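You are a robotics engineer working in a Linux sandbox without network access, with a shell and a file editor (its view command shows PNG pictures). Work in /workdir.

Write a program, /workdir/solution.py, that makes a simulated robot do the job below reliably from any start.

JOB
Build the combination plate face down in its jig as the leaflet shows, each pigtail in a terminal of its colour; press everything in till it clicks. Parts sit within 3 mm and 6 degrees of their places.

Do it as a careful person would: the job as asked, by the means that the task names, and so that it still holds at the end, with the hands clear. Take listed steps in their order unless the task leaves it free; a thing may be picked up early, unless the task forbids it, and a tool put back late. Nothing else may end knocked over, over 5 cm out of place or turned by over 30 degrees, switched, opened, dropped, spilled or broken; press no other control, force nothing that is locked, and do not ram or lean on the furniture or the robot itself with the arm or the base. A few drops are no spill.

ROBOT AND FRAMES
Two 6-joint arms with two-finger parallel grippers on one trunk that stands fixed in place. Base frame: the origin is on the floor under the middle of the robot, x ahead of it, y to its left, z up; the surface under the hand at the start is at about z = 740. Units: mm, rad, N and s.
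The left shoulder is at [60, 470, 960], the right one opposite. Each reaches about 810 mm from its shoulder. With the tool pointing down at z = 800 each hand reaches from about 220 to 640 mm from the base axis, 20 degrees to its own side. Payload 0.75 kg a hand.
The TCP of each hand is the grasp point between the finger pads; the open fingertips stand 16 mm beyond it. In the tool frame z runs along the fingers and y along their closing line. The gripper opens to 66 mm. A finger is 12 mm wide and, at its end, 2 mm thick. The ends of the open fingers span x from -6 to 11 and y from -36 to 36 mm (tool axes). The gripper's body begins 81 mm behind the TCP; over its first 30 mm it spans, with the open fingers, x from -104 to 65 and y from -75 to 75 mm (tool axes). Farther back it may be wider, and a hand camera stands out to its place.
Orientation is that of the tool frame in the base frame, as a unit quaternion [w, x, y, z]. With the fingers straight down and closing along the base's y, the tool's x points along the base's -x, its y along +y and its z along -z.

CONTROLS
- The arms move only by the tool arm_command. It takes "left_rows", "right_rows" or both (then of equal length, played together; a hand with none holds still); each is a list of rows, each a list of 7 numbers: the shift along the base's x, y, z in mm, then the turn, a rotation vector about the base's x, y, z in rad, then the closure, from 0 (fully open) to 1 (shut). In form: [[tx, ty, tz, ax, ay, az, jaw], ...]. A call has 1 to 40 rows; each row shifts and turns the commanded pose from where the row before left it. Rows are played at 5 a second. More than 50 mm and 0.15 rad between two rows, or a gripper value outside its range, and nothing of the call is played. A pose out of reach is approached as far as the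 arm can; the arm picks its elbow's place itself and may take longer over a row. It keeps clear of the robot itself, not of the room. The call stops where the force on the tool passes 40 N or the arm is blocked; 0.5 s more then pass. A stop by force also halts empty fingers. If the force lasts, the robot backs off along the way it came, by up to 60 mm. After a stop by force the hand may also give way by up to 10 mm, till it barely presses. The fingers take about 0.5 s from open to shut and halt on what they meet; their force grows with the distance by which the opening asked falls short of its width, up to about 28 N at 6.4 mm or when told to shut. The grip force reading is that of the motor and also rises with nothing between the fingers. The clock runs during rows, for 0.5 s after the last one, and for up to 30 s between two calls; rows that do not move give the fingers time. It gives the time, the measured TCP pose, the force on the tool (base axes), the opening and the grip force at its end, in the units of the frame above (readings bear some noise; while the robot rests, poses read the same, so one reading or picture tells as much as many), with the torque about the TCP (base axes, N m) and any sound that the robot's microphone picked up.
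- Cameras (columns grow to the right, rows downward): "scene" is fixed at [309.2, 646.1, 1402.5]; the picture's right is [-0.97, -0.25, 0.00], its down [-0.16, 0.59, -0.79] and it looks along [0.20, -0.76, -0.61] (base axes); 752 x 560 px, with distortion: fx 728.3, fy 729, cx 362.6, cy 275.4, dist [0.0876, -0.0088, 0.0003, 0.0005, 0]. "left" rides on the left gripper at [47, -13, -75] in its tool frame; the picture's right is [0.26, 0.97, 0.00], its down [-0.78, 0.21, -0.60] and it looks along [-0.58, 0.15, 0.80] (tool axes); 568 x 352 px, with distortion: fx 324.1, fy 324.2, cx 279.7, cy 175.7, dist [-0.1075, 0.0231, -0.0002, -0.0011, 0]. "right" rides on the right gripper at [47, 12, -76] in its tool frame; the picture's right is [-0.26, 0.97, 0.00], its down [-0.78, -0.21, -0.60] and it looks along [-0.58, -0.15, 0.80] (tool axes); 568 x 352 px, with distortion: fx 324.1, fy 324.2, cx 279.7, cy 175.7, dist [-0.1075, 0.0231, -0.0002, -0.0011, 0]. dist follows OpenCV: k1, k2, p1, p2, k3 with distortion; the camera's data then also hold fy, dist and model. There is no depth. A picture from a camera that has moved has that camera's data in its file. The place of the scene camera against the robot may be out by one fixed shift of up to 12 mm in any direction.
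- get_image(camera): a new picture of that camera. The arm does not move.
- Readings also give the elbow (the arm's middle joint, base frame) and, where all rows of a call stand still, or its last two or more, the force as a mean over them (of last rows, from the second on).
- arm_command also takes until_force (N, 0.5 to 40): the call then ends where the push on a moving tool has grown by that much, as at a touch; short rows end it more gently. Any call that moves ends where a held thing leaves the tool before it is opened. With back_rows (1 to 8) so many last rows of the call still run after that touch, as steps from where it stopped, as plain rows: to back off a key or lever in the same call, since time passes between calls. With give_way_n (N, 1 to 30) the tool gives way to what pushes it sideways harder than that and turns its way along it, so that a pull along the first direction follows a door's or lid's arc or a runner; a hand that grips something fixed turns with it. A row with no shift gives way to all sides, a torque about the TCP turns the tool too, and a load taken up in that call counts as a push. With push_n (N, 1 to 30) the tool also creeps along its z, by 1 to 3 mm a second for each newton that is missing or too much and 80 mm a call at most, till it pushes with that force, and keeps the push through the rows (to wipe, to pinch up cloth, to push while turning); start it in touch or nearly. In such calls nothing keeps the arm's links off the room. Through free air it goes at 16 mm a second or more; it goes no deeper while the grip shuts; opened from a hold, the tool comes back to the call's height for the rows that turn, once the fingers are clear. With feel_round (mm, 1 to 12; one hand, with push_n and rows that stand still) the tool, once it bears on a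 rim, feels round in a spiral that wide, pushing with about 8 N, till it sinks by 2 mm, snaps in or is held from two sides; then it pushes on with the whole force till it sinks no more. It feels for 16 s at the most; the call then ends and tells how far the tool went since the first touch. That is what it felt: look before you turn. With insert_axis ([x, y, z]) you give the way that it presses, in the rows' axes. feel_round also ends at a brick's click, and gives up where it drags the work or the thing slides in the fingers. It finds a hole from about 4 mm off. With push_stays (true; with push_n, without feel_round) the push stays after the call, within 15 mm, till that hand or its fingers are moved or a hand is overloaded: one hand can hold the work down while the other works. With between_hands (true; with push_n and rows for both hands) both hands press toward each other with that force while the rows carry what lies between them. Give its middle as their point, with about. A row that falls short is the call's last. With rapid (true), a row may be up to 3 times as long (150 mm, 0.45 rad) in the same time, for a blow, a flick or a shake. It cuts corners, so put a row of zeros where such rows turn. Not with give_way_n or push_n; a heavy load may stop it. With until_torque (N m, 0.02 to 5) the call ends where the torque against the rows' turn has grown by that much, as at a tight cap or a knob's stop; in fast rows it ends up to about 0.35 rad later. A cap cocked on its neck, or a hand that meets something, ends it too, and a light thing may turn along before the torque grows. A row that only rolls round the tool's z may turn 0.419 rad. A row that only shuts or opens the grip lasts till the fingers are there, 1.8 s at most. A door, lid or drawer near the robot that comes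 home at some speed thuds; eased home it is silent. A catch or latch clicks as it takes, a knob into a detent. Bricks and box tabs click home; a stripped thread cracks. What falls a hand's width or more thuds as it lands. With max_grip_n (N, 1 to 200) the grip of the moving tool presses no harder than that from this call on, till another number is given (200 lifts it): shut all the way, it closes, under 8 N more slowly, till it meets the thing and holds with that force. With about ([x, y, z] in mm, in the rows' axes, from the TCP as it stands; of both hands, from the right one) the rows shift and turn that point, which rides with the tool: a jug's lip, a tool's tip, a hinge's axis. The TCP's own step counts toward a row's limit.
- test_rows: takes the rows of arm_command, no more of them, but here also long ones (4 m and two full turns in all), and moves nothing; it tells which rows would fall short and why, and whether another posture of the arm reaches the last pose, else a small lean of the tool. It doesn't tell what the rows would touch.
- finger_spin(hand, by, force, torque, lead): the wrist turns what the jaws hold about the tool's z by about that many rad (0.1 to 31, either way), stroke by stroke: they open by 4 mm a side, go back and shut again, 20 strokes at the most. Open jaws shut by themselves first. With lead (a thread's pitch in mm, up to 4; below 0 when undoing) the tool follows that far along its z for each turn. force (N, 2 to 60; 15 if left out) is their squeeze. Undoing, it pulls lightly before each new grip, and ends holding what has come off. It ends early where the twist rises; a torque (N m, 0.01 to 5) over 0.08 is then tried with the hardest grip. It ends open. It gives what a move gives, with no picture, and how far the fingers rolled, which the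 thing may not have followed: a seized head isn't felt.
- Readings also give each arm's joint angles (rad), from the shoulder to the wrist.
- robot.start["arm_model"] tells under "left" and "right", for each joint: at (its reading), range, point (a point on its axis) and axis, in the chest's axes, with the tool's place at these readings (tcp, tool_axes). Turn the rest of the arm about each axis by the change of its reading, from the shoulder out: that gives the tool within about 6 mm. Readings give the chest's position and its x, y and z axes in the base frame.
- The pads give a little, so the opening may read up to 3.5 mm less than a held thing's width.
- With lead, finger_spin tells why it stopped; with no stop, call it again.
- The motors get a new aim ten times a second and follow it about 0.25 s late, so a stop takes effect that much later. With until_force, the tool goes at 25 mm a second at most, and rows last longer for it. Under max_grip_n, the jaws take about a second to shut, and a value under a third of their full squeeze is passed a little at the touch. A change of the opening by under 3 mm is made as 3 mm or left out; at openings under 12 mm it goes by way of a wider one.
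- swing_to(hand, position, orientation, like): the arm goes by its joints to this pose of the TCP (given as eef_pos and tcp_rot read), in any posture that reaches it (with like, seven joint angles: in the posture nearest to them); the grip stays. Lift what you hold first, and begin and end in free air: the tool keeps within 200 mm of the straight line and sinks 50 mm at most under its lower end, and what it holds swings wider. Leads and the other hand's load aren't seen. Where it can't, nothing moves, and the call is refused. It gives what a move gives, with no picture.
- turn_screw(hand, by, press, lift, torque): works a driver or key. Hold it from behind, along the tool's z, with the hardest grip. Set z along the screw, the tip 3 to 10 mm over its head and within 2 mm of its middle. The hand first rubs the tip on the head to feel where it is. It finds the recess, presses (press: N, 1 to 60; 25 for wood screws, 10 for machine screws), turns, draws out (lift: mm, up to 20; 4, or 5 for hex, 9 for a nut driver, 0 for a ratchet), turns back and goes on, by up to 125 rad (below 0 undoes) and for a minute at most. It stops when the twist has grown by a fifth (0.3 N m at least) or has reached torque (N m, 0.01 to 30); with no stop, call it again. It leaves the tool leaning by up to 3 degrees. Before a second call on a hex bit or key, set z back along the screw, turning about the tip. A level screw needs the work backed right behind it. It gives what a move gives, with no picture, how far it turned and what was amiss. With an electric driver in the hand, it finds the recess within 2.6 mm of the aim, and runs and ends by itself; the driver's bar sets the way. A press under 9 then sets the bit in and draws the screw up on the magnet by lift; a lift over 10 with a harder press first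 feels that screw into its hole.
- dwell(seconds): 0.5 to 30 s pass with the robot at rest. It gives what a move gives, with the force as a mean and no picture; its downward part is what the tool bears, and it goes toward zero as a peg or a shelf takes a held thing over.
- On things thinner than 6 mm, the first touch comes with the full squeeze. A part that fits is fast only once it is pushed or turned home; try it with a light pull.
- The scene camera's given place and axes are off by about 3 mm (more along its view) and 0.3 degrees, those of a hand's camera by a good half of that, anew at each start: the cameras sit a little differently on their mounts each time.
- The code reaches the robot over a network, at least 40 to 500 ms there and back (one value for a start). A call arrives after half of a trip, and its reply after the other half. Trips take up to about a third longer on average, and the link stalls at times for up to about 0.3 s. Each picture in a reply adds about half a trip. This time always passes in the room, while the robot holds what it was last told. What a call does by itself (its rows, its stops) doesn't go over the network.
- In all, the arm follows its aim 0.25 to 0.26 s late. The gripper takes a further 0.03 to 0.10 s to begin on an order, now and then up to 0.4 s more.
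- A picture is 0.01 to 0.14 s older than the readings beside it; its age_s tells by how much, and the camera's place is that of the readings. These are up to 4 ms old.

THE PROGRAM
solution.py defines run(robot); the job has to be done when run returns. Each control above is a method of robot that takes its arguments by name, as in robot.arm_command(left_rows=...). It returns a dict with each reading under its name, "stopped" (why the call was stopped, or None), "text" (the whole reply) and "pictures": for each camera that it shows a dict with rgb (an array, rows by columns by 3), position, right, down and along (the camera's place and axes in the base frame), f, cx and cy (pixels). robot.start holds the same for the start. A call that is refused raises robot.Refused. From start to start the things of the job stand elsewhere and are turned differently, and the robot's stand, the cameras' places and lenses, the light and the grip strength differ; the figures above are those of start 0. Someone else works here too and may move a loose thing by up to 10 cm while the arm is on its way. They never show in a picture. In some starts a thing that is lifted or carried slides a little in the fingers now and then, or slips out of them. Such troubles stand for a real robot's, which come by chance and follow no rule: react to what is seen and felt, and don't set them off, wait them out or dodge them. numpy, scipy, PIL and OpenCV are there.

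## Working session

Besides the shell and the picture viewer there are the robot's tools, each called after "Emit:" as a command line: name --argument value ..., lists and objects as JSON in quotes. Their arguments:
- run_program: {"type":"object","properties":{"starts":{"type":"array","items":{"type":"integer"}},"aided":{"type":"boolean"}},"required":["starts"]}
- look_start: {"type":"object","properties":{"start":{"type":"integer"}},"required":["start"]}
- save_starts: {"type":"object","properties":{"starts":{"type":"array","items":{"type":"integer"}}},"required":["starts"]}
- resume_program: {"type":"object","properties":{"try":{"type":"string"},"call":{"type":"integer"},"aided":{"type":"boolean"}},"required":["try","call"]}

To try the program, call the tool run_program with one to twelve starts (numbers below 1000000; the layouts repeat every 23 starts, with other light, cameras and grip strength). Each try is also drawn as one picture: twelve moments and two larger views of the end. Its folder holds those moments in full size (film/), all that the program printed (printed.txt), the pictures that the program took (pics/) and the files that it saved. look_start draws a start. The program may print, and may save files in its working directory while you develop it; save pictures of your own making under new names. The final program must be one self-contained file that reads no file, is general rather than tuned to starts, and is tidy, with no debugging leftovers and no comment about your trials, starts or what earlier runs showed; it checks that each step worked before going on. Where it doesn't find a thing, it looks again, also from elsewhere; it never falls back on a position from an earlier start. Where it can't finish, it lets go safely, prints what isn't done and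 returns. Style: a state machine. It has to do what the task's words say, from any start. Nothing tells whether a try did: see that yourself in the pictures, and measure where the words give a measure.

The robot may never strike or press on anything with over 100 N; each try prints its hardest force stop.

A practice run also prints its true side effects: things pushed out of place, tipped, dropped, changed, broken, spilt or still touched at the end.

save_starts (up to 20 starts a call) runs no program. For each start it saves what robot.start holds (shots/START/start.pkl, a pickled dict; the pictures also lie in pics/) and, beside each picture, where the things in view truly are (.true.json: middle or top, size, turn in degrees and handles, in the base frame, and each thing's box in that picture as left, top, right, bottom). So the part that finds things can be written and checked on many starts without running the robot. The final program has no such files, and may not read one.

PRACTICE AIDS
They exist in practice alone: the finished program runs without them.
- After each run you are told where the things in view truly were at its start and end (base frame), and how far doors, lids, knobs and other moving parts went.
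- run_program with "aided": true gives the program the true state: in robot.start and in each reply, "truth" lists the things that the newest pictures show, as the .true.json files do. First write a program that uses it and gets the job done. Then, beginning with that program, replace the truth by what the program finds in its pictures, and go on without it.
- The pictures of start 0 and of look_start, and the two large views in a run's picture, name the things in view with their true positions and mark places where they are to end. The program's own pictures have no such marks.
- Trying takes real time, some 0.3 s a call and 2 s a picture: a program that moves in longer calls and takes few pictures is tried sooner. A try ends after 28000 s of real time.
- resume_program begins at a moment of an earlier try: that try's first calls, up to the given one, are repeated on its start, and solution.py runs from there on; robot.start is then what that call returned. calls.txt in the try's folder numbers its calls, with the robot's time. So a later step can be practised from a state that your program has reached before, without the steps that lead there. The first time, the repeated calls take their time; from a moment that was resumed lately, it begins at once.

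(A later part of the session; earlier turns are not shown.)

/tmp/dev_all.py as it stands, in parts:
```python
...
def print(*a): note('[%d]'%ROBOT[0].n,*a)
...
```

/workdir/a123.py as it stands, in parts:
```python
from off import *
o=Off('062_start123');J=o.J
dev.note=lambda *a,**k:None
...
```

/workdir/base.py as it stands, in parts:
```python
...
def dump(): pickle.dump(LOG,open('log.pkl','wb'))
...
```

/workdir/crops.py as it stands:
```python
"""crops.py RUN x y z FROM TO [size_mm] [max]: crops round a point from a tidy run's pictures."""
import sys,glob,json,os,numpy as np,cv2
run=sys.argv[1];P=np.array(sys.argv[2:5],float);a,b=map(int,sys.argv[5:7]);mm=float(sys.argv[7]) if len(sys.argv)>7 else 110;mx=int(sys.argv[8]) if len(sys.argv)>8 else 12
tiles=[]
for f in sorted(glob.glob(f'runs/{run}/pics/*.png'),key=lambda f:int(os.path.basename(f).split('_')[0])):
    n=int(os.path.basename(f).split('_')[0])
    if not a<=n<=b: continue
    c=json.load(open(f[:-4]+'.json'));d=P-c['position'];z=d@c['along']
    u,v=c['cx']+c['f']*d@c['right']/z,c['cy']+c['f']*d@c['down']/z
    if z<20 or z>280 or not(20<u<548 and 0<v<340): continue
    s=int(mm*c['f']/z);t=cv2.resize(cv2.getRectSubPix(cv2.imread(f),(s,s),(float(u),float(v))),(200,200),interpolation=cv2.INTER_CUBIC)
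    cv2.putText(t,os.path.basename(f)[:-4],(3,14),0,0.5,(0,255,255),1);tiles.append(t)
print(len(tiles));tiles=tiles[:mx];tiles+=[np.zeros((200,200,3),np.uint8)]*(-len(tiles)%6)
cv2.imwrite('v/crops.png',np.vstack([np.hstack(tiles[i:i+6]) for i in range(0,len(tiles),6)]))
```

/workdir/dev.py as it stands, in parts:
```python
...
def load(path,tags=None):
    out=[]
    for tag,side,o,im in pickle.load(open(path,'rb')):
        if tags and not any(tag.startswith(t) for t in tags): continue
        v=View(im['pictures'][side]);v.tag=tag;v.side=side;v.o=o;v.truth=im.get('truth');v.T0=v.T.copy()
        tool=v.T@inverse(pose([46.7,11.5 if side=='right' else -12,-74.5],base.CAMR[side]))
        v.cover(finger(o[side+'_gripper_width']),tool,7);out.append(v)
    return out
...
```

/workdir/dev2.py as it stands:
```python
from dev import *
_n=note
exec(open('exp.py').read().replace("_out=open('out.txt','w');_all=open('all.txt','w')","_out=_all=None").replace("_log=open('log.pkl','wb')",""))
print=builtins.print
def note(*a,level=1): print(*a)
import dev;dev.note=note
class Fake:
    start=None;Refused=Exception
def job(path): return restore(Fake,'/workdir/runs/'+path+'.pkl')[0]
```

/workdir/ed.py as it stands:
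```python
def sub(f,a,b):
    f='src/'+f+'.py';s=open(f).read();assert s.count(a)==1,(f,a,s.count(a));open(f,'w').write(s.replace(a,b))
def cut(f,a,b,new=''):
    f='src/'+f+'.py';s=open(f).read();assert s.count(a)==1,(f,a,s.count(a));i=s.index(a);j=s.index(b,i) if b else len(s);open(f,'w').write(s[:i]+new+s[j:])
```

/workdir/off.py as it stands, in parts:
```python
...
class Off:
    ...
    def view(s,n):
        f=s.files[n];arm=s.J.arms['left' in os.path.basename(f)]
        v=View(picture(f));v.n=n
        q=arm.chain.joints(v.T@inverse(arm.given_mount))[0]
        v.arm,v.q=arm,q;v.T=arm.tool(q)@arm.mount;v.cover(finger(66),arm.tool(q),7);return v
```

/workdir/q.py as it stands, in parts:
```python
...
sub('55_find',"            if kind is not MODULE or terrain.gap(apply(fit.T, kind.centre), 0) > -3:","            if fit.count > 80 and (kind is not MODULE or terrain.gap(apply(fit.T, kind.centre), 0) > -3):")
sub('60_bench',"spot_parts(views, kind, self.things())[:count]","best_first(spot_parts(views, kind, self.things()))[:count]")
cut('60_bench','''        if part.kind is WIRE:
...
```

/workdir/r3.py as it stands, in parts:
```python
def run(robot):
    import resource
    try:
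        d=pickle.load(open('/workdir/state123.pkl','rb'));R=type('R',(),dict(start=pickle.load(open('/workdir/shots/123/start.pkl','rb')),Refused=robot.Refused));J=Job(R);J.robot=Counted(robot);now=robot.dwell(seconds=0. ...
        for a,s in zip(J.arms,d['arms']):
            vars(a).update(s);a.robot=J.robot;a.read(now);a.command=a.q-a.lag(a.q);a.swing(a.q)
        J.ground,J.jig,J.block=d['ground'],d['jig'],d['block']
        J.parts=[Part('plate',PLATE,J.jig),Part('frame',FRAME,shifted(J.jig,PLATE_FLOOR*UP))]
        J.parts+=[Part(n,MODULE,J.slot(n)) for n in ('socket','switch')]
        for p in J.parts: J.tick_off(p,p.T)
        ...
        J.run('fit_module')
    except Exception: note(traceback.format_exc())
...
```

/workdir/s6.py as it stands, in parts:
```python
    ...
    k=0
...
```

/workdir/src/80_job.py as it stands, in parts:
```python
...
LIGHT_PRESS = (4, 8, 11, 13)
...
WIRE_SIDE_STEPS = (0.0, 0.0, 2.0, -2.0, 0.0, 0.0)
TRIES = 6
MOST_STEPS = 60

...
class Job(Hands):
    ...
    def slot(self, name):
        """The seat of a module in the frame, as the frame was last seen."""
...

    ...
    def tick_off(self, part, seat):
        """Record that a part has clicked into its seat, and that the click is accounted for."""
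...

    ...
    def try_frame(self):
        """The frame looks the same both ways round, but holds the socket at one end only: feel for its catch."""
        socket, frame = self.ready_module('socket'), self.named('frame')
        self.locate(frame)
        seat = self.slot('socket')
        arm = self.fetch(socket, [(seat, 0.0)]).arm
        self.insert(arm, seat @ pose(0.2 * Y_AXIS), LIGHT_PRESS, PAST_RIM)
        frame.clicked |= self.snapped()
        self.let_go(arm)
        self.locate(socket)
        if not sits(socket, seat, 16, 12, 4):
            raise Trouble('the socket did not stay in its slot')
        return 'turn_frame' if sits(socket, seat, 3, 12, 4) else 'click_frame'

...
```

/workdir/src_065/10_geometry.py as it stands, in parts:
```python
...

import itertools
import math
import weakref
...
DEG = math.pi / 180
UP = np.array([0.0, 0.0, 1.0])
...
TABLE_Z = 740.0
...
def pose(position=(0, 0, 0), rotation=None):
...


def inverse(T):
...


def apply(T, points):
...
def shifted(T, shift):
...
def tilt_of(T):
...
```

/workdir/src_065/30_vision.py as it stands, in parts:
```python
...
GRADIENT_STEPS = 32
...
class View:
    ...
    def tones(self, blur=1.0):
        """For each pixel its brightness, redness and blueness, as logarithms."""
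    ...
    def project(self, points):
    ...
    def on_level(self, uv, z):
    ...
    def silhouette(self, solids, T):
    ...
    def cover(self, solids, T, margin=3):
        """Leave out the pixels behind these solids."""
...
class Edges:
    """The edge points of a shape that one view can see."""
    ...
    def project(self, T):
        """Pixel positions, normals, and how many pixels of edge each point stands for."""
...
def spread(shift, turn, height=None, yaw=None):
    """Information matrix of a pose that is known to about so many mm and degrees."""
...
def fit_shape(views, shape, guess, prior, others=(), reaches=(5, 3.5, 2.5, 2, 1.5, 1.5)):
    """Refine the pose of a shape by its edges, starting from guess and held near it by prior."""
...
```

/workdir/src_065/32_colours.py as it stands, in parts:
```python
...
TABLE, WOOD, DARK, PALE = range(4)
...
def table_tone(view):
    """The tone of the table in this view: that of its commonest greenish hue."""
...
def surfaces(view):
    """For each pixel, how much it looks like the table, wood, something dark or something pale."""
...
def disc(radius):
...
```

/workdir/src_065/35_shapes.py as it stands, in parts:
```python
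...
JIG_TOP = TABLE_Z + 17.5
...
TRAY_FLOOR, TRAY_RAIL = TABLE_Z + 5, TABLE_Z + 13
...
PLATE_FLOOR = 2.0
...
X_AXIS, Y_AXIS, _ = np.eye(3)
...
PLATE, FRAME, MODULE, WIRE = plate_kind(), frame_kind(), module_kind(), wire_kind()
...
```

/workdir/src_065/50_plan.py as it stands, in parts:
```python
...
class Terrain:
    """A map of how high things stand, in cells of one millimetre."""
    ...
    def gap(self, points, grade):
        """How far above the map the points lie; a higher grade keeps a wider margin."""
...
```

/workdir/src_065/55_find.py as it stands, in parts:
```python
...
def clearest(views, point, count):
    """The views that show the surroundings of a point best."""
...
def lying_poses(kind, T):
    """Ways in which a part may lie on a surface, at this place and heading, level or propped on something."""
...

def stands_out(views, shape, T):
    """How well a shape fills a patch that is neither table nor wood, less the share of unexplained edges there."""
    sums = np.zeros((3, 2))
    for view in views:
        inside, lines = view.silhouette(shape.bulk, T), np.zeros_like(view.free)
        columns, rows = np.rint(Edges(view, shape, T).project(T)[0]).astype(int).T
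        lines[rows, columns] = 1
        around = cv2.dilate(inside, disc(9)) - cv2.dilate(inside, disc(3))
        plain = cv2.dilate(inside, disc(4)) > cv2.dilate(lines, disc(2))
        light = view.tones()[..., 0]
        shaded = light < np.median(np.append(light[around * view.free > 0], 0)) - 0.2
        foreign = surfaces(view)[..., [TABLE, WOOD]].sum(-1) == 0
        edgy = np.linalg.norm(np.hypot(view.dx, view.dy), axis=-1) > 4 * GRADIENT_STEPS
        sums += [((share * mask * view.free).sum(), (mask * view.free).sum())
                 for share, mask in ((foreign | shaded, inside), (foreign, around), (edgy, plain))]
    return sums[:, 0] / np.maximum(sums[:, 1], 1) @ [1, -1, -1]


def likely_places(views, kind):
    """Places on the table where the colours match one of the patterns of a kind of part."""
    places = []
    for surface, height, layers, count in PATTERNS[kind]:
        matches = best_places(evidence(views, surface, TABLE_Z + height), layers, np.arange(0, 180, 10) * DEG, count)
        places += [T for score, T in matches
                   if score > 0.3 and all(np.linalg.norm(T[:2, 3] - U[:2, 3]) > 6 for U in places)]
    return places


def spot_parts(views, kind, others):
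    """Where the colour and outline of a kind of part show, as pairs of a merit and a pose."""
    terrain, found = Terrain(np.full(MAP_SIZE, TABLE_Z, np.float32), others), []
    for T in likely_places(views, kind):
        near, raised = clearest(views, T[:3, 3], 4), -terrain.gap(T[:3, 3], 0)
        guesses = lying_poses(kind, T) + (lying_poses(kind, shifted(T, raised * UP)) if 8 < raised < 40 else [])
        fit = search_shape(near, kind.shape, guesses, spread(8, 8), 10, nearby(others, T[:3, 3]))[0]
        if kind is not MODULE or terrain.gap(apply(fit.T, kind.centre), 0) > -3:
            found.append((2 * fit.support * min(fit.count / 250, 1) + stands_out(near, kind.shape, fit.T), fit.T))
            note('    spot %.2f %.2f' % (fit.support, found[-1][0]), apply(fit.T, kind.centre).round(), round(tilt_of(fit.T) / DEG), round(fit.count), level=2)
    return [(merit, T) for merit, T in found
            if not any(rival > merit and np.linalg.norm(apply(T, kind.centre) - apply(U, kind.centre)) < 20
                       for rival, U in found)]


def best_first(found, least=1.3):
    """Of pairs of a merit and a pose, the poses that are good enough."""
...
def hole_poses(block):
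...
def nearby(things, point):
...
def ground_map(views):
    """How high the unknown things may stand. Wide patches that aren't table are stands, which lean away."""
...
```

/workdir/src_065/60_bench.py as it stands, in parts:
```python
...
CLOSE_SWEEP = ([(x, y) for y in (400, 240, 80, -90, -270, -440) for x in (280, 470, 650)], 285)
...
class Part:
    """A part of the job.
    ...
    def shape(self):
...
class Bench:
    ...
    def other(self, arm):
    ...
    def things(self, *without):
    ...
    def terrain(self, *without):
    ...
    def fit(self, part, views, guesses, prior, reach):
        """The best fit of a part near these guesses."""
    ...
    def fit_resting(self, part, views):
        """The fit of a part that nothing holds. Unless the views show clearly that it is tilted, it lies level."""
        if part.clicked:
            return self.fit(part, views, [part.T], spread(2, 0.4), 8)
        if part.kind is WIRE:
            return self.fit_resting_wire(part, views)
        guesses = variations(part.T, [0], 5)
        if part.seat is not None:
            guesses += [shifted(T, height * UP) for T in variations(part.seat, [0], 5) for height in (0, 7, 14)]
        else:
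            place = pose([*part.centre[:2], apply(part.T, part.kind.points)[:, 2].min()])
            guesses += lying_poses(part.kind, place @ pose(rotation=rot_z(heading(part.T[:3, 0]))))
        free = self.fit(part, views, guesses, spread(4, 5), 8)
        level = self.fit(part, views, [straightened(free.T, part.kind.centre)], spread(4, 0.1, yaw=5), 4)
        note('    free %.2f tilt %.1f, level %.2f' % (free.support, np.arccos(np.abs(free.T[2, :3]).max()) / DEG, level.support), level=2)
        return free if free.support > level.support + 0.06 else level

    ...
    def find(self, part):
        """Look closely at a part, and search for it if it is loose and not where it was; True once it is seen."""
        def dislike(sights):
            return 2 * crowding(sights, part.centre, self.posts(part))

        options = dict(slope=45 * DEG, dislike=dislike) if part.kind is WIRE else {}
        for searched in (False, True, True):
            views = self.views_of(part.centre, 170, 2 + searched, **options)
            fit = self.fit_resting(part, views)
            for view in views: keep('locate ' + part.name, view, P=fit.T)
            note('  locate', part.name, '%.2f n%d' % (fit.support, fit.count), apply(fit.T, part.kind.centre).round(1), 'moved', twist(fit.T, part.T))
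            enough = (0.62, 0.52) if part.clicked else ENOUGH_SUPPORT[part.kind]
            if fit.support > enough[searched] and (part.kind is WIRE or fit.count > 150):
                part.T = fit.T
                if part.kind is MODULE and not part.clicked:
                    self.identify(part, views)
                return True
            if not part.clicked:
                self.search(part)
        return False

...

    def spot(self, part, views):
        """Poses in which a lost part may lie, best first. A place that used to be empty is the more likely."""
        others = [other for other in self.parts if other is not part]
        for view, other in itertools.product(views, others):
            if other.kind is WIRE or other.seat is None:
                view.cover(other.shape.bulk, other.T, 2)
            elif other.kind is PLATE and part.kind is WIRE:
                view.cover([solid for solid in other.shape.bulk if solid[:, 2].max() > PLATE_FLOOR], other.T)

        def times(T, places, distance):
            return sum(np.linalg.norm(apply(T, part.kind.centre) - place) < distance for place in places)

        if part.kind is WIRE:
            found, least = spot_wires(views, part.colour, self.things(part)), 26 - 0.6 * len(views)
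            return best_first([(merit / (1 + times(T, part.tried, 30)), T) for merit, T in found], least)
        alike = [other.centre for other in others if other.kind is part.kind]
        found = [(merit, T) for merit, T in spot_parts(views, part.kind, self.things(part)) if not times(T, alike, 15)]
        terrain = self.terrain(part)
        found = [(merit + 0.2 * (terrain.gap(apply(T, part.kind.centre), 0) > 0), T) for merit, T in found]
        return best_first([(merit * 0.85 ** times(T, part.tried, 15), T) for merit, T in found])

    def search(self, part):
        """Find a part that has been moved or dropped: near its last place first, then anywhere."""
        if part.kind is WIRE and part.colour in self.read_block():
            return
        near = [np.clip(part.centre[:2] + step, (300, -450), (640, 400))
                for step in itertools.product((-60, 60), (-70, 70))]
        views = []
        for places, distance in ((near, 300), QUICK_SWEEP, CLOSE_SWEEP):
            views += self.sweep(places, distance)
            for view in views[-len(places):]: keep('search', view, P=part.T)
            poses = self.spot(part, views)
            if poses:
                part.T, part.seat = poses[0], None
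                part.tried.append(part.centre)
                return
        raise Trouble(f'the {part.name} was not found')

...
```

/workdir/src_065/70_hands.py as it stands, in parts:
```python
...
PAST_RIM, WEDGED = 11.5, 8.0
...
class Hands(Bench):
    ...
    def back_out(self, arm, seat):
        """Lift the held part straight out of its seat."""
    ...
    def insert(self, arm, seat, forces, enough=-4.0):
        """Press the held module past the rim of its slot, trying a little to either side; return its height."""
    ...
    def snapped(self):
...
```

View /workdir/v/crops.png

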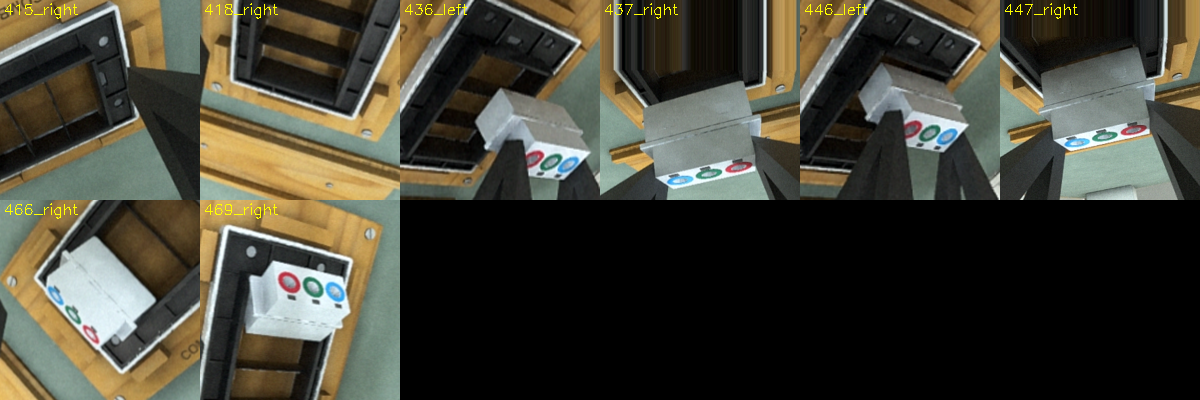

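```bash
cd /workdir; sed -n '/    def enter/,$p' src/70_hands.py | grep -v "note(\|keep("; python3 crops.py 068_start141 666 8 757 700 1000 130 12
```

```text
    def enter(self, arm, seat, short):
        """Lower the presented part into its seat, to so far short of home; return the height that is left."""
        part, held = arm.load
        above = (LEAD[part.kind] + 4) * UP
        for _ in range(3):
            arm.approach(shifted(self.aim(arm, seat), above), held[:3, 3])
            held = self.measure(arm, self.other(arm).look(), roomy=False)
            goal = self.aim(arm, seat)
            miss = arm.miss(shifted(goal, above), held[:3, 3])
            if np.linalg.norm(miss[3:]) < 1.8 * DEG and np.linalg.norm(miss[:2]) < 3 and miss[2] < 3:
                break
        arm.settle(shifted(goal, above), held[:3, 3])
        left = arm.lower(shifted(goal, short * UP), held[:3, 3]) + short
        return left

    def back_out(self, arm, seat):
        """Lift the held part straight out of its seat."""
        part, held = arm.load
        arm.relax()
        arm.rise(max(LEAD[part.kind] + 6 - (arm.tool() @ held)[2, 3] + seat[2, 3], 4), 4)
        self.check_hold(arm)

    def lay(self, arm, seat):
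        """Lay the held part loosely in a seat."""
        self.present(arm, seat)
        for tries_left in (2, 1, 0):
            if self.enter(arm, seat, 1.5) < 4.5 or not tries_left:
                break
            self.back_out(arm, seat)
        self.let_go(arm)

    def insert(self, arm, seat, forces, enough=-4.0):
        """Press the held module past the rim of its slot, trying a little to either side; return its height."""
        self.present(arm, seat)
        for side_step in SIDE_STEPS:
            aim = seat @ pose(side_step * Y_AXIS)
            self.enter(arm, aim, 9.5)
            height = self.press(arm, aim, forces, enough)
            if self.snapped() or height < PAST_RIM:
                return height
            self.back_out(arm, aim)
        raise Trouble(f'the {arm.load[0].name} does not go into its slot')

    def snapped(self):
        return any('snap' in sound or 'click' in sound for sound in self.heard)

    def press(self, arm, seat, forces, enough=-4.0):
        """Press the held part ever harder, till it clicks, stands on a rim or is low enough; return its height."""
        part, held = arm.load
        point = apply(held, [0, 0, PRESS_HEIGHT[part.kind]])
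        heights = [(arm.tool() @ held)[2, 3] - seat[2, 3]] * 2
        for force in forces:
            on_rim = force > RIM_FORCE[part.kind] and heights[-1] > max(LEAD[part.kind] - 5, heights[0] - 2)
            astray = part.kind is WIRE and np.linalg.norm((apply(arm.tool(), point) - seat[:3, 3])[:2]) > 5
            if self.snapped() or on_rim or astray or heights[-1] < enough or arm.wrench[2] > MOST_FORCE:
                break
            free = arm.press(force, point, seat[:3, 3], max(heights[-2] - heights[-1], 0))
            heights.append((arm.tool() @ held)[2, 3] - seat[2, 3])
            if not free:
                break
        arm.relax()
        if heights[-1] < -1:
            arm.load = (part, inverse(arm.tool()) @ shifted(arm.tool() @ held, -heights[-1] * UP))
        return heights[-1]
11
```

View /workdir/v/crops.png

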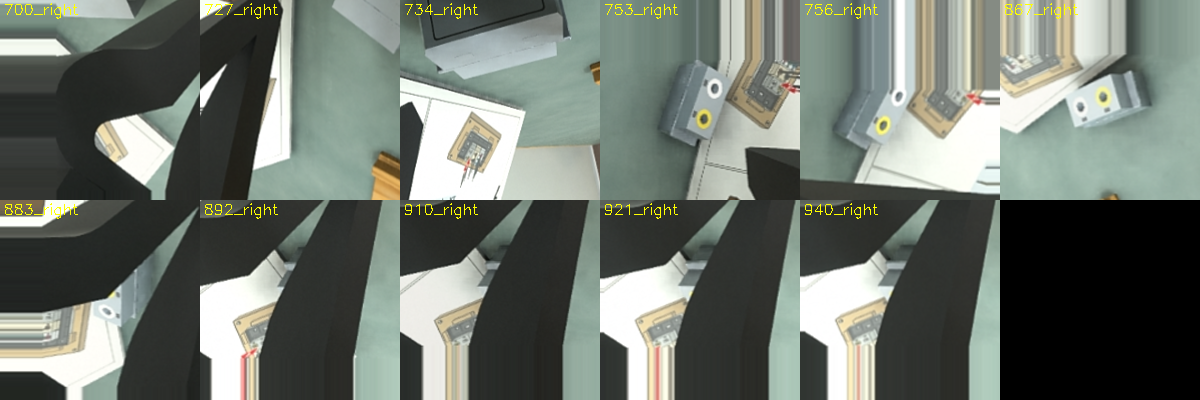

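```bash
cd /workdir; python3 - <<'E'
import glob,os,cv2,numpy as np,json
fs=sorted(glob.glob('runs/068_start141/pics/*.png'),key=lambda f:int(os.path.basename(f).split('_')[0]))
print(' '.join(os.path.basename(f).split('_')[0] for f in fs[-62:]))
ts=[]
for f in fs[-14:-5]:
    t=cv2.resize(cv2.imread(f),(340,211),interpolation=cv2.INTER_AREA);cv2.putText(t,os.path.basename(f)[:-4],(3,14),0,0.5,(0,0,255),1);ts.append(t)
cv2.imwrite('v/crops.png',np.vstack([np.hstack(ts[i:i+3]) for i in (0,3,6)]))
E
```

```text
664 667 689 690 699 700 727 730 734 750 753 756 759 762 765 771 774 777 780 783 786 789 794 797 800 806 809 812 815 818 821 824 827 830 833 836 841 844 847 851 854 857 860 864 867 870 873 876 879 883 886 889 892 904 907 910 914 918 921 934 937 940
```

View /workdir/v/crops.png

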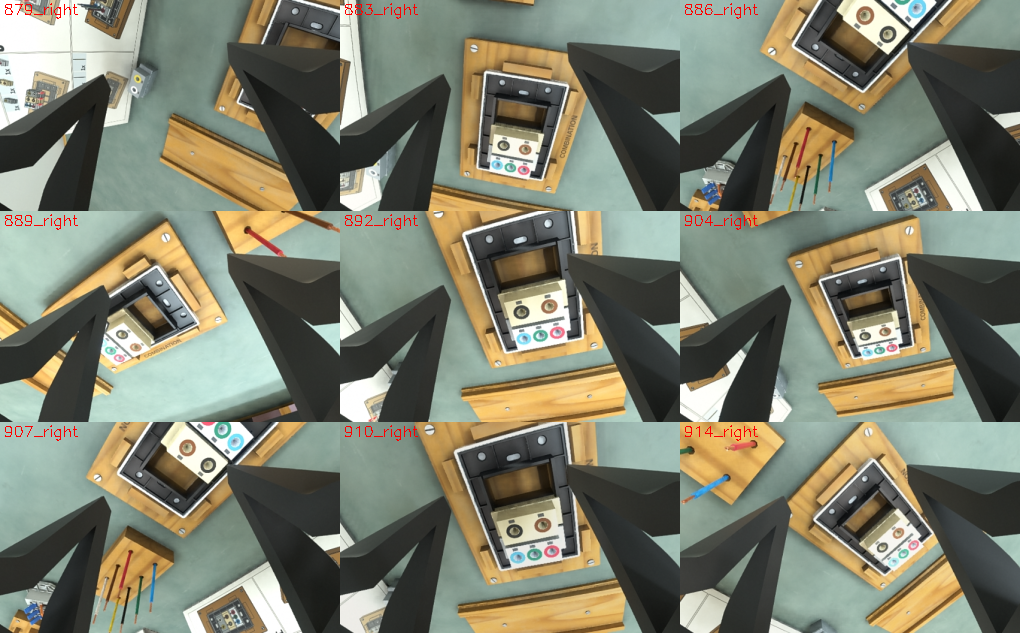

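Emit:
save_starts --starts '[138,139,141]'

```text
shots/138: start.pkl, pics/000_scene.true.json, pics/000_right.true.json, pics/000_left.true.json
shots/139: start.pkl, pics/000_scene.true.json, pics/000_right.true.json, pics/000_left.true.json
shots/141: start.pkl, pics/000_scene.true.json, pics/000_right.true.json, pics/000_left.true.json
```

```bash
cd /workdir
cat > off2.py <<'E'
from off import *
dev.note=lambda *a,**k:None
def surveyed(run,fitted=()):
    """Offline state with ground map; plate, frame and the named modules are put in the jig."""
    f='/workdir/cache_%s.pkl'%run;o=Off(run);J=o.J
    if not os.path.exists(f):
        vs=[o.view(n) for n in o.ns[:24]]
        for name,kind,count in (('frame',FRAME,1),('plate',PLATE,1),('module',MODULE,3)):
            for T in best_first(spot_parts(vs,kind,J.things()))[:count]:
                J.parts.append(Part(name,kind,T))
                for v in vs: v.cover(kind.shape.bulk,T)
        J.parts+=[Part('pigtail',WIRE,T) for T in hole_poses(J.block)]
        for v,(s,T) in itertools.product(vs,J.things()): v.cover(s.bulk,T)
        pickle.dump(dict(arms=[{k:getattr(a,k) for k in ('offsets','mount','footing','base')} for a in J.arms],ground=ground_map(vs),jig=J.jig,block=J.block),open(f,'wb'))
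    J.ground=pickle.load(open(f,'rb'))['ground']
    J.parts=[Part('plate',PLATE,J.jig),Part('frame',FRAME,shifted(J.jig,PLATE_FLOOR*UP))]
    J.parts+=[Part(n,MODULE,J.slot(n)) for n in fitted]
    for p in J.parts: J.tick_off(p,p.T)
    J.parts+=[Part('pigtail',WIRE,T) for T in hole_poses(J.block)]
    return o,J
def span(o,a,b): return [o.view(n) for n in o.ns if a<=n<=b]
E
cat > f1.py <<'E'
from off2 import *
def feats(views,shape,T):
    S=np.zeros((3,2))
    for v in views:
        inside,lines=v.silhouette(shape.bulk,T),np.zeros_like(v.free)
        c,r=np.rint(Edges(v,shape,T).project(T)[0]).astype(int).T;lines[r,c]=1
        around=cv2.dilate(inside,disc(9))-cv2.dilate(inside,disc(3));su=surfaces(v)>0
        light=v.tones()[...,0]-table_tone(v)[0]
        body=su[...,PALE]|(su[...,TABLE]&(light<-0.25))
        edgy=np.linalg.norm(np.hypot(v.dx,v.dy),axis=-1)>4*GRADIENT_STEPS
        S+=[((a*m*v.free).sum(),(m*v.free).sum()) for a,m in((body,inside),(su[...,PALE],around),(edgy,inside>cv2.dilate(lines,disc(2))))]
    return S[:,0]/np.maximum(S[:,1],1)
def show(J,vs,T):
    near=clearest(vs,apply(T,MODULE.centre),4);f=fit_shape(near,MODULE.shape,T,spread(2,2),nearby(J.things(),T[:3,3]),(2,1.5,1.5));c=apply(f.T,MODULE.centre)
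    x=feats(near,MODULE.shape,f.T)
    return 2*f.support+x[0],'%s t%d sup %.2f body %.2f ring %.2f edgy %.2f gap %.0f'%(c.round(),tilt_of(f.T)/DEG,f.support,*x,J.terrain().gap(c,0))
run,fitted,spans={'141':('068_start141',('socket','switch'),[(759,771),(759,806),(870,879),(883,889)]),'123':('062_start123',('socket','switch'),[(960,969),(960,1003)])}[sys.argv[1]]
o,J=surveyed(run,fitted)
for a,b in spans:
    vs=span(o,a,b);print(a,b,len(vs))
    for m,s in sorted([show(J,vs,T) for m,T in spot_parts(vs,MODULE,J.things())],reverse=True)[:4]: print('  ',s)
E
python3 f1.py 123 > o1.txt 2>&1 & python3 f1.py 141 > o2.txt 2>&1; wait; cat o2.txt o1.txt
```

```text
759 771 4
   [ 696. -291.  760.] t13 sup 0.48 body 0.99 ring 0.28 edgy 0.23 gap 8
   [ 702. -172.  759.] t147 sup 0.50 body 0.96 ring 0.62 edgy 0.17 gap -11
   [ 721. -247.  762.] t2 sup 0.55 body 0.84 ring 0.29 edgy 0.79 gap -54
   [ 681. -280.  770.] t15 sup 0.42 body 0.99 ring 0.27 edgy 0.31 gap -15
759 806 14
   [ 705. -226.  775.] t170 sup 0.63 body 0.89 ring 0.51 edgy 0.89 gap -11
   [ 457. -429.  770.] t6 sup 0.52 body 0.91 ring 0.43 edgy 0.91 gap -15
   [ 667. -428.  749.] t144 sup 0.49 body 0.95 ring 0.45 edgy 0.30 gap -36
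   [ 447. -395.  753.] t176 sup 0.45 body 0.91 ring 0.21 edgy 0.68 gap -32
870 879 4
   [668.  15. 756.] t0 sup 0.61 body 0.84 ring 0.34 edgy 0.56 gap 16
   [ 695. -144.  745.] t171 sup 0.47 body 0.98 ring 0.45 edgy 0.18 gap -10
   [698. -44. 749.] t160 sup 0.46 body 0.98 ring 0.44 edgy 0.20 gap -3
   [ 508. -129.  778.] t91 sup 0.61 body 0.67 ring 0.16 edgy 0.48 gap 16
883 889 3
   [ 682. -282.  772.] t85 sup 0.90 body 0.97 ring 0.14 edgy 0.23 gap -13
   [ 715. -307.  758.] t91 sup 0.71 body 1.00 ring 0.35 edgy 0.14 gap 18
   [ 719. -173.  750.] t99 sup 0.51 body 1.00 ring 0.79 edgy 0.11 gap -55
   [ 692. -170.  751.] t156 sup 0.55 body 0.93 ring 0.36 edgy 0.33 gap -1
960 969 4
   [557. -96. 755.] t3 sup 0.92 body 0.89 ring 0.52 edgy 0.81 gap -3
   [ 527. -475.  763.] t91 sup 0.79 body 0.78 ring 0.61 edgy 0.97 gap -22
   [ 514. -454.  772.] t90 sup 0.72 body 0.86 ring 0.48 edgy 1.00 gap -13
   [413.  -2. 757.] t0 sup 0.66 body 0.89 ring 0.00 edgy 0.69 gap 17
960 1003 14
   [413.  -2. 757.] t0 sup 0.65 body 0.91 ring 0.00 edgy 0.66 gap 17
   [ 705. -419.  774.] t17 sup 0.53 body 0.95 ring 0.61 edgy 0.31 gap 29
   [ 491. -400.  753.] t3 sup 0.46 body 0.91 ring 0.20 edgy 0.72 gap -32
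   [ 502. -445.  756.] t85 sup 0.49 body 0.86 ring 0.37 edgy 0.89 gap 16
```

```bash
cd /workdir; grep -h "^def ground_map" -A26 src/*.py | grep -v "note(" | sed '/^$/,$d'; grep -h "^class Terrain" -A34 src/*.py | grep -v "note("
```

```text
def ground_map(views):
    """How high the unknown things may stand. Wide patches that aren't table are stands, which lean away."""
    table, wood, other = np.zeros((3,) + GRID.shape[:2])
    for view in views:
        share, seen = from_above(view, surfaces(view), TABLE_Z)
        table += seen * (share[..., TABLE] > 0.5)
        wood += seen * (share[..., WOOD] > 0.5)
        other += seen * (share[..., PALE] > 0.5)
    patches = ndimage.label(ndimage.binary_opening(table > 0))[0]
    bare = (patches > 0) & (np.bincount(patches.ravel())[patches] > 1500 / CELL ** 2)
    seen = bare | (wood + other > 0)
    blocked = (seen & ~bare & (other > wood)).astype(np.uint8)
    tall = ndimage.binary_fill_holes(cv2.morphologyEx(blocked, cv2.MORPH_CLOSE, disc(12 / CELL))) & ~bare
    tall = cv2.morphologyEx(tall.astype(np.uint8), cv2.MORPH_OPEN, disc(40 / CELL))
    solid = cv2.morphologyEx(blocked, cv2.MORPH_OPEN, disc(4 / CELL))
    height = np.select([bare, tall > 0, solid > 0], [TABLE_Z, TABLE_Z, TABLE_Z + 45], TRAY_FLOOR)
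    distance, nearest = ndimage.distance_transform_edt(~seen, return_indices=True)
    height = np.where(distance * CELL < 75, height[tuple(nearest)], UNKNOWN_TOP)
    behind = np.cumsum(np.maximum.accumulate(tall * (GRID[..., 0] > 300), 0), 0) * CELL
    height = np.maximum(height, np.minimum(TABLE_Z + STAND_SLOPE * behind, STAND_TOP))
    height[GRID[..., 0] < 210] = UNKNOWN_TOP + 5
    return fine_map(height)
class Terrain:
    """A map of how high things stand, in cells of one millimetre."""

    WIDENING = (1, 4, 10)

    def __init__(self, ground, things):
        self.height = ground.copy()
        for shape, T in things:
            self._add(shape, T)
        railed = np.maximum(self.height, np.where(ground > TABLE_Z, np.float32(TRAY_RAIL), 0))
        self.widened = [cv2.dilate(railed if grade else self.height, disc(radius))
                        for grade, radius in enumerate(self.WIDENING)]

    def _add(self, shape, T):
        for solid in shape.bulk:
            corners = apply(T, solid)
            low = np.clip(np.floor(corners[:, :2].min(0) - MAP_ORIGIN), 0, MAP_SIZE).astype(int)
            high = np.clip(np.ceil(corners[:, :2].max(0) - MAP_ORIGIN) + 1, 0, MAP_SIZE).astype(int)
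            cells = np.moveaxis(np.mgrid[low[0]:high[0], low[1]:high[1]], 0, -1) + MAP_ORIGIN
            planes = ConvexHull(corners).equations
            slope = np.where(np.abs(planes[:, 2]) < 1e-6, 1e-6, planes[:, 2])
            level = -(cells @ planes[:, :2].T + planes[:, 3]) / slope
            top, bottom = level[..., slope > 0].min(-1), level[..., slope < 0].max(-1)
            patch = self.height[low[0]:high[0], low[1]:high[1]]
            np.maximum(patch, np.where(top >= bottom, top, 0), out=patch)

    def gap(self, points, grade):
        """How far above the map the points lie; a higher grade keeps a wider margin."""
        cells = np.clip(np.rint(points[..., :2] - MAP_ORIGIN), 0, np.subtract(MAP_SIZE, 1)).astype(np.int32)
        return points[..., 2] - self.widened[min(grade, 2)][cells[..., 0], cells[..., 1]]

    def hand_gap(self, tools, opening, grade=0, load=None):
        """The least gap under a hand, and what it carries, for each of a stack of tool poses."""
        tips, rest = hand_points(opening)
        turns, places = np.swapaxes(tools[..., :3, :3], -1, -2), tools[..., None, :3, 3]
```

```bash
cd /workdir && grep -h "^def rot_\|^def about\|^def turned\|^def variations\|_AXIS = \|_AXIS, " src/*.py | head; python3 - <<'E'
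from ed import *
sub('10_geometry','import itertools\n','import copy\nimport itertools\n')
cut('55_find','def stands_out(','def likely_places(','''def leaning_poses(T):
    """Ways in which a module may have tipped sideways out of a slot at T."""
    centre = pose(MODULE.centre)
    return [T @ centre @ pose([0, -10 * math.sin(lean), 10], Rotation.from_euler('x', lean).as_matrix())
            @ inverse(centre) for lean in np.array([-90, -65, -45, -25, 25, 45, 65, 90]) * DEG]


def uncluttered(views, ground):
    """Copies of views, without the pixels in which the other things on the table show."""
    clutter = Terrain(ground * ((ground > TABLE_Z) & (ground != TRAY_FLOOR)), [])
    views = [copy.copy(view) for view in views]
    for view in views:
        uv = np.stack(np.meshgrid(*(np.arange(2, size, 4) for size in view.size)), -1)
        clear = np.all([clutter.gap(view.on_level(uv, TABLE_Z + height), 0) > 0 for height in (0, 15, 30, 44)], 0)
        view.free = view.free * cv2.resize(clear.reshape(uv.shape[:2]).astype(np.uint8), view.size.tolist())
    return views


def shares(views, kind, T):
    """How much of a part's patch has its colour, how much of the border has too, and the share of stray edges."""
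    sums = np.zeros((3, 2))
    for view in views:
        inside, lines = view.silhouette(kind.shape.bulk, T), np.zeros_like(view.free)
        columns, rows = np.rint(Edges(view, kind.shape, T).project(T)[0]).astype(int).T
        lines[rows, columns] = 1
        around = cv2.dilate(inside, disc(9)) - cv2.dilate(inside, disc(3))
        plain = cv2.dilate(inside, disc(4)) > cv2.dilate(lines, disc(2))
        table, wood, _, pale = np.moveaxis(surfaces(view) > 0, -1, 0)
        light, own = view.tones()[..., 0], ~(table | wood) if kind is FRAME else pale
        shaded = table & (light < np.median(np.append(light[around * view.free > 0], 0)) - 0.2)
        edgy = np.linalg.norm(np.hypot(view.dx, view.dy), axis=-1) > 4 * GRADIENT_STEPS
        sums += [((share * mask * view.free).sum(), (mask * view.free).sum())
                 for share, mask in ((own | shaded, inside), (own, around), (edgy, plain))]
    return sums[:, 0] / np.maximum(sums[:, 1], 1)


''')
sub('55_find','''        guesses = lying_poses(kind, T) + (lying_poses(kind, shifted(T, raised * UP)) if 8 < raised < 40 else [])
''','''        guesses = lying_poses(kind, T)
        if 8 < raised < 60:
            guesses += lying_poses(kind, shifted(T, raised * UP))
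            guesses += leaning_poses(pose([*T[:2, 3], JIG_TOP])) if kind is MODULE else []
''')
sub('55_find','''            found.append((2 * fit.support * min(fit.count / 250, 1) + stands_out(near, kind.shape, fit.T), fit.T))
''','''            merit = 2 * fit.support + shares(near, kind, fit.T) @ [1, -1, -1]
            found.append((merit * min(fit.count / 250, 1), fit.T))
''')
cut('60_bench','''        alike = [other.centre for other in others if other.kind is part.kind]
''','    def search(self, part):','''        alike = [other.centre for other in others if other.kind is part.kind]
        found = spot_parts(views if anywhere else uncluttered(views, self.ground), part.kind, self.things(part))
        return best_first([(merit * 0.85 ** times(T, part.tried, 15), T) for merit, T in found
                           if not times(T, alike, 15)])

''')
sub('60_bench','''def spot(self, part, views):
        """Poses in which a lost part may lie, best first. A place that used to be empty is the more likely."""''','''def spot(self, part, views, anywhere=False):
        """Poses in which a lost part may lie, best first: where the table used to be free, or anywhere."""''')
sub('60_bench','if other.kind is WIRE or other.seat is None:','if other.kind in (WIRE, MODULE) or other.seat is None:')
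sub('60_bench','''for height in (0, 7, 14)]
''','''for height in (0, 7, 14)]
            guesses += leaning_poses(part.seat) if part.kind is MODULE else []
''')
sub('80_job','''        self.insert(arm, seat @ pose(0.2 * Y_AXIS), LIGHT_PRESS, PAST_RIM)
        frame.clicked |= self.snapped()
''','''        aim = seat @ pose(0.2 * Y_AXIS)
        if self.insert(arm, aim, LIGHT_PRESS, PAST_RIM) >= PAST_RIM:
            # The click was the frame's, and the socket may still stand on the rim.
            self.tick_off(frame, frame.T)
            self.back_out(arm, aim)
            self.insert(arm, aim, LIGHT_PRESS, PAST_RIM)
        frame.clicked |= self.snapped()
''')
sub('80_job','TRIES = 6\nMOST_STEPS = 60','TRIES = 10\nMOST_STEPS = 80')
E
cat > f2.py <<'E'
from off2 import *
D={'141':('068_start141',('socket','switch'),[(759,771),(759,806),(759,857),(870,879)]),'123':('062_start123',('socket','switch'),[(960,969),(960,1003)]),'139':('068_start139',(),[(472,483),(472,518)])}
bf=dev.best_first
for k in sys.argv[1:]:
    run,fitted,spans=D[k];dev.best_first=bf;o,J=surveyed(run,fitted);p=Part('module',MODULE,np.eye(4));J.parts.append(p)
    dev.best_first=lambda f:sorted(f,key=lambda e:-e[0])
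    for a,b in spans:
        vs=span(o,a,b)
        print(k,len(vs),'; '.join('%.2f %s t%d'%(m,apply(T,MODULE.centre).round().astype(int),tilt_of(T)/DEG) for m,T in J.spot(p,vs)[:4]),flush=True)
    if k=='139':
        p.name='socket';p.seat=J.slot('socket');p.T=shifted(p.seat,14*UP);vs=span(o,466,469);f=J.fit_resting(p,vs);print(f.support,f.count,apply(f.T,MODULE.centre),tilt_of(f.T)/DEG,shares(vs,MODULE,f.T))
    if k=='141':
        p.T=J.slot('bell push');vs=span(o,883,889);f=J.fit_resting(p,vs);print('slot',f.support,f.count,apply(f.T,MODULE.centre),tilt_of(f.T)/DEG,shares(vs,MODULE,f.T))
E
python3 f2.py 123 139 > o1.txt 2>&1 & python3 f2.py 141 > o2.txt 2>&1; wait; cat o2.txt o1.txt
```

```text
def rot_x(a):
def rot_y(a):
def rot_z(a):
X_AXIS, Y_AXIS, _ = np.eye(3)
            holds += grips([s * 38.4, y, 6], X_AXIS, UP, 2.2, range(-55, 56, 5), 3.4, fits=45, cost=cost)
        holds += grips([0, s * 57.9, 6], Y_AXIS, UP, 2.2, range(-50, 51, 5), 3.4, fits=45, cost=1.5)
    return grips([0, y, 12], X_AXIS, UP, 53, range(-55, 56, 5), 6.2, spare=6, fits=45, cost=cost)
        holds += grips([0, s * 36.8, 12], Y_AXIS, UP, 3.4, range(-40, 41, 5), 6.2, fits=40, cost=1.0)
    holds = grips([0, 0, 28.6], X_AXIS, UP, 40, range(-90, 91, 5), 7.0, 8.5, fits=45)
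    holds += grips([0, 0, 8], X_AXIS, -UP, 45, range(-90, 91, 10), 8.5, 8.5, cost=0.3)
141 4 1.37 [666  14 757] t2; 0.59 [459 -28 792] t7; 0.46 [719 110 753] t23; 0.39 [ 730 -315  765] t86
141 14 1.40 [665  13 758] t1; 0.68 [ 447 -389  754] t21; 0.32 [712 105 765] t91; 0.21 [ 695 -292  762] t88
141 30 1.55 [665  13 758] t1; 1.11 [477 -31 772] t177; 1.02 [ 449 -390  749] t166; 0.55 [ 700 -293  752] t20
141 4 1.27 [668  15 756] t0; 1.18 [ 508 -129  777] t89; 0.58 [ 474 -132  765] t80; 0.18 [723 120 747] t175
slot 0.5999733213199415 303.10782016940834 [ 491.34 -102.98  767.2 ] 10.918156789422417 [0.15 0.69 0.36]
123 4 1.63 [413  -2 757] t0; 0.91 [510 -28 786] t162; 0.30 [ 493 -376  746] t8; 0.21 [ 502 -391  764] t89
123 14 1.53 [413  -1 757] t1; 0.98 [ 488 -393  756] t22; 0.91 [510 -28 786] t162; 0.78 [ 529 -427  745] t4
139 4 1.57 [545  -4 784] t43; 1.46 [394 -31 757] t4; 0.89 [ 661 -264  755] t146; 0.25 [ 491 -306  770] t2
139 14 1.82 [ 662 -267  752] t87; 1.65 [394 -31 758] t4; 1.50 [545  -4 784] t43; 0.91 [ 496 -347  751] t159
0.7355383584765806 661.7645137868486 [545.17  -4.5  783.39] 42.03475697145024 [0.96 0.14 0.38]
```

```bash
cd /workdir && python3 - <<'E'
from ed import *
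sub('60_bench','elif other.kind is PLATE and part.kind is WIRE:','elif other.kind is PLATE and part.kind is not FRAME:')
sub('60_bench','if not times(T, alike, 15)])','if not times(T, alike, 15)], 1.3 if anywhere else 1.15)')
sub('60_bench','poses = self.spot(part, views)','poses = self.spot(part, views) or (places is CLOSE_SWEEP[0] and self.spot(part, views, anywhere=True))')
sub('60_bench','''            if fit.support > enough[searched] and (part.kind is WIRE or fit.count > 150):
''','''            hollow = part.kind is MODULE and shares(views, MODULE, fit.T)[0] < 0.4
            if fit.support > enough[searched] and (part.kind is WIRE or fit.count > 150) and not hollow:
''')
E
ls runs/068_start138/pics/*.png | sed 's/.*\///' | sort -n | awk -F_ '$1>1480 && $1<2130' | sed 's/\.png//g; s/_right//g; s/_left/l/g' | awk '{n=$1+0; if (n-p!=3) printf "%s ", $1; p=n}'; python3 crops.py 068_start138 484 2 800 1900 2400 110 6
```

```text
1482 1498 1515l 1538 1550l 1585 1607 1626 1643l 1666 1677l 1693l 1713 1767l 1790 1801l 1836 1855 1860l 1868 1894l 1917 1929l 1964 1986 2022l 2045 2056l 2091 2113 2121l 2126 36
```

View /workdir/v/crops.png

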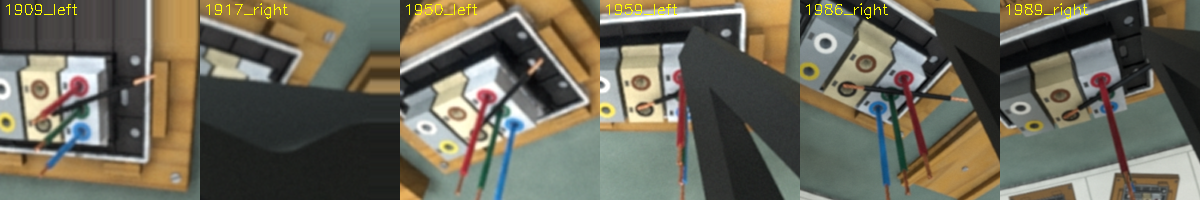

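```bash
cd /workdir; ls runs/068_start138/pics/*.png | sed 's/.*\///' | sort -n | awk -F_ '$1>1130 && $1<1770' | sed 's/\.png//g; s/_right//g; s/_left/l/g' | awk '{n=$1+0; if (n-p==1) printf "%s ", $1; p=n}'; python3 crops.py 068_start138 495 -20 815 1440 1760 110 12
```

```text
1253 1263 25
```

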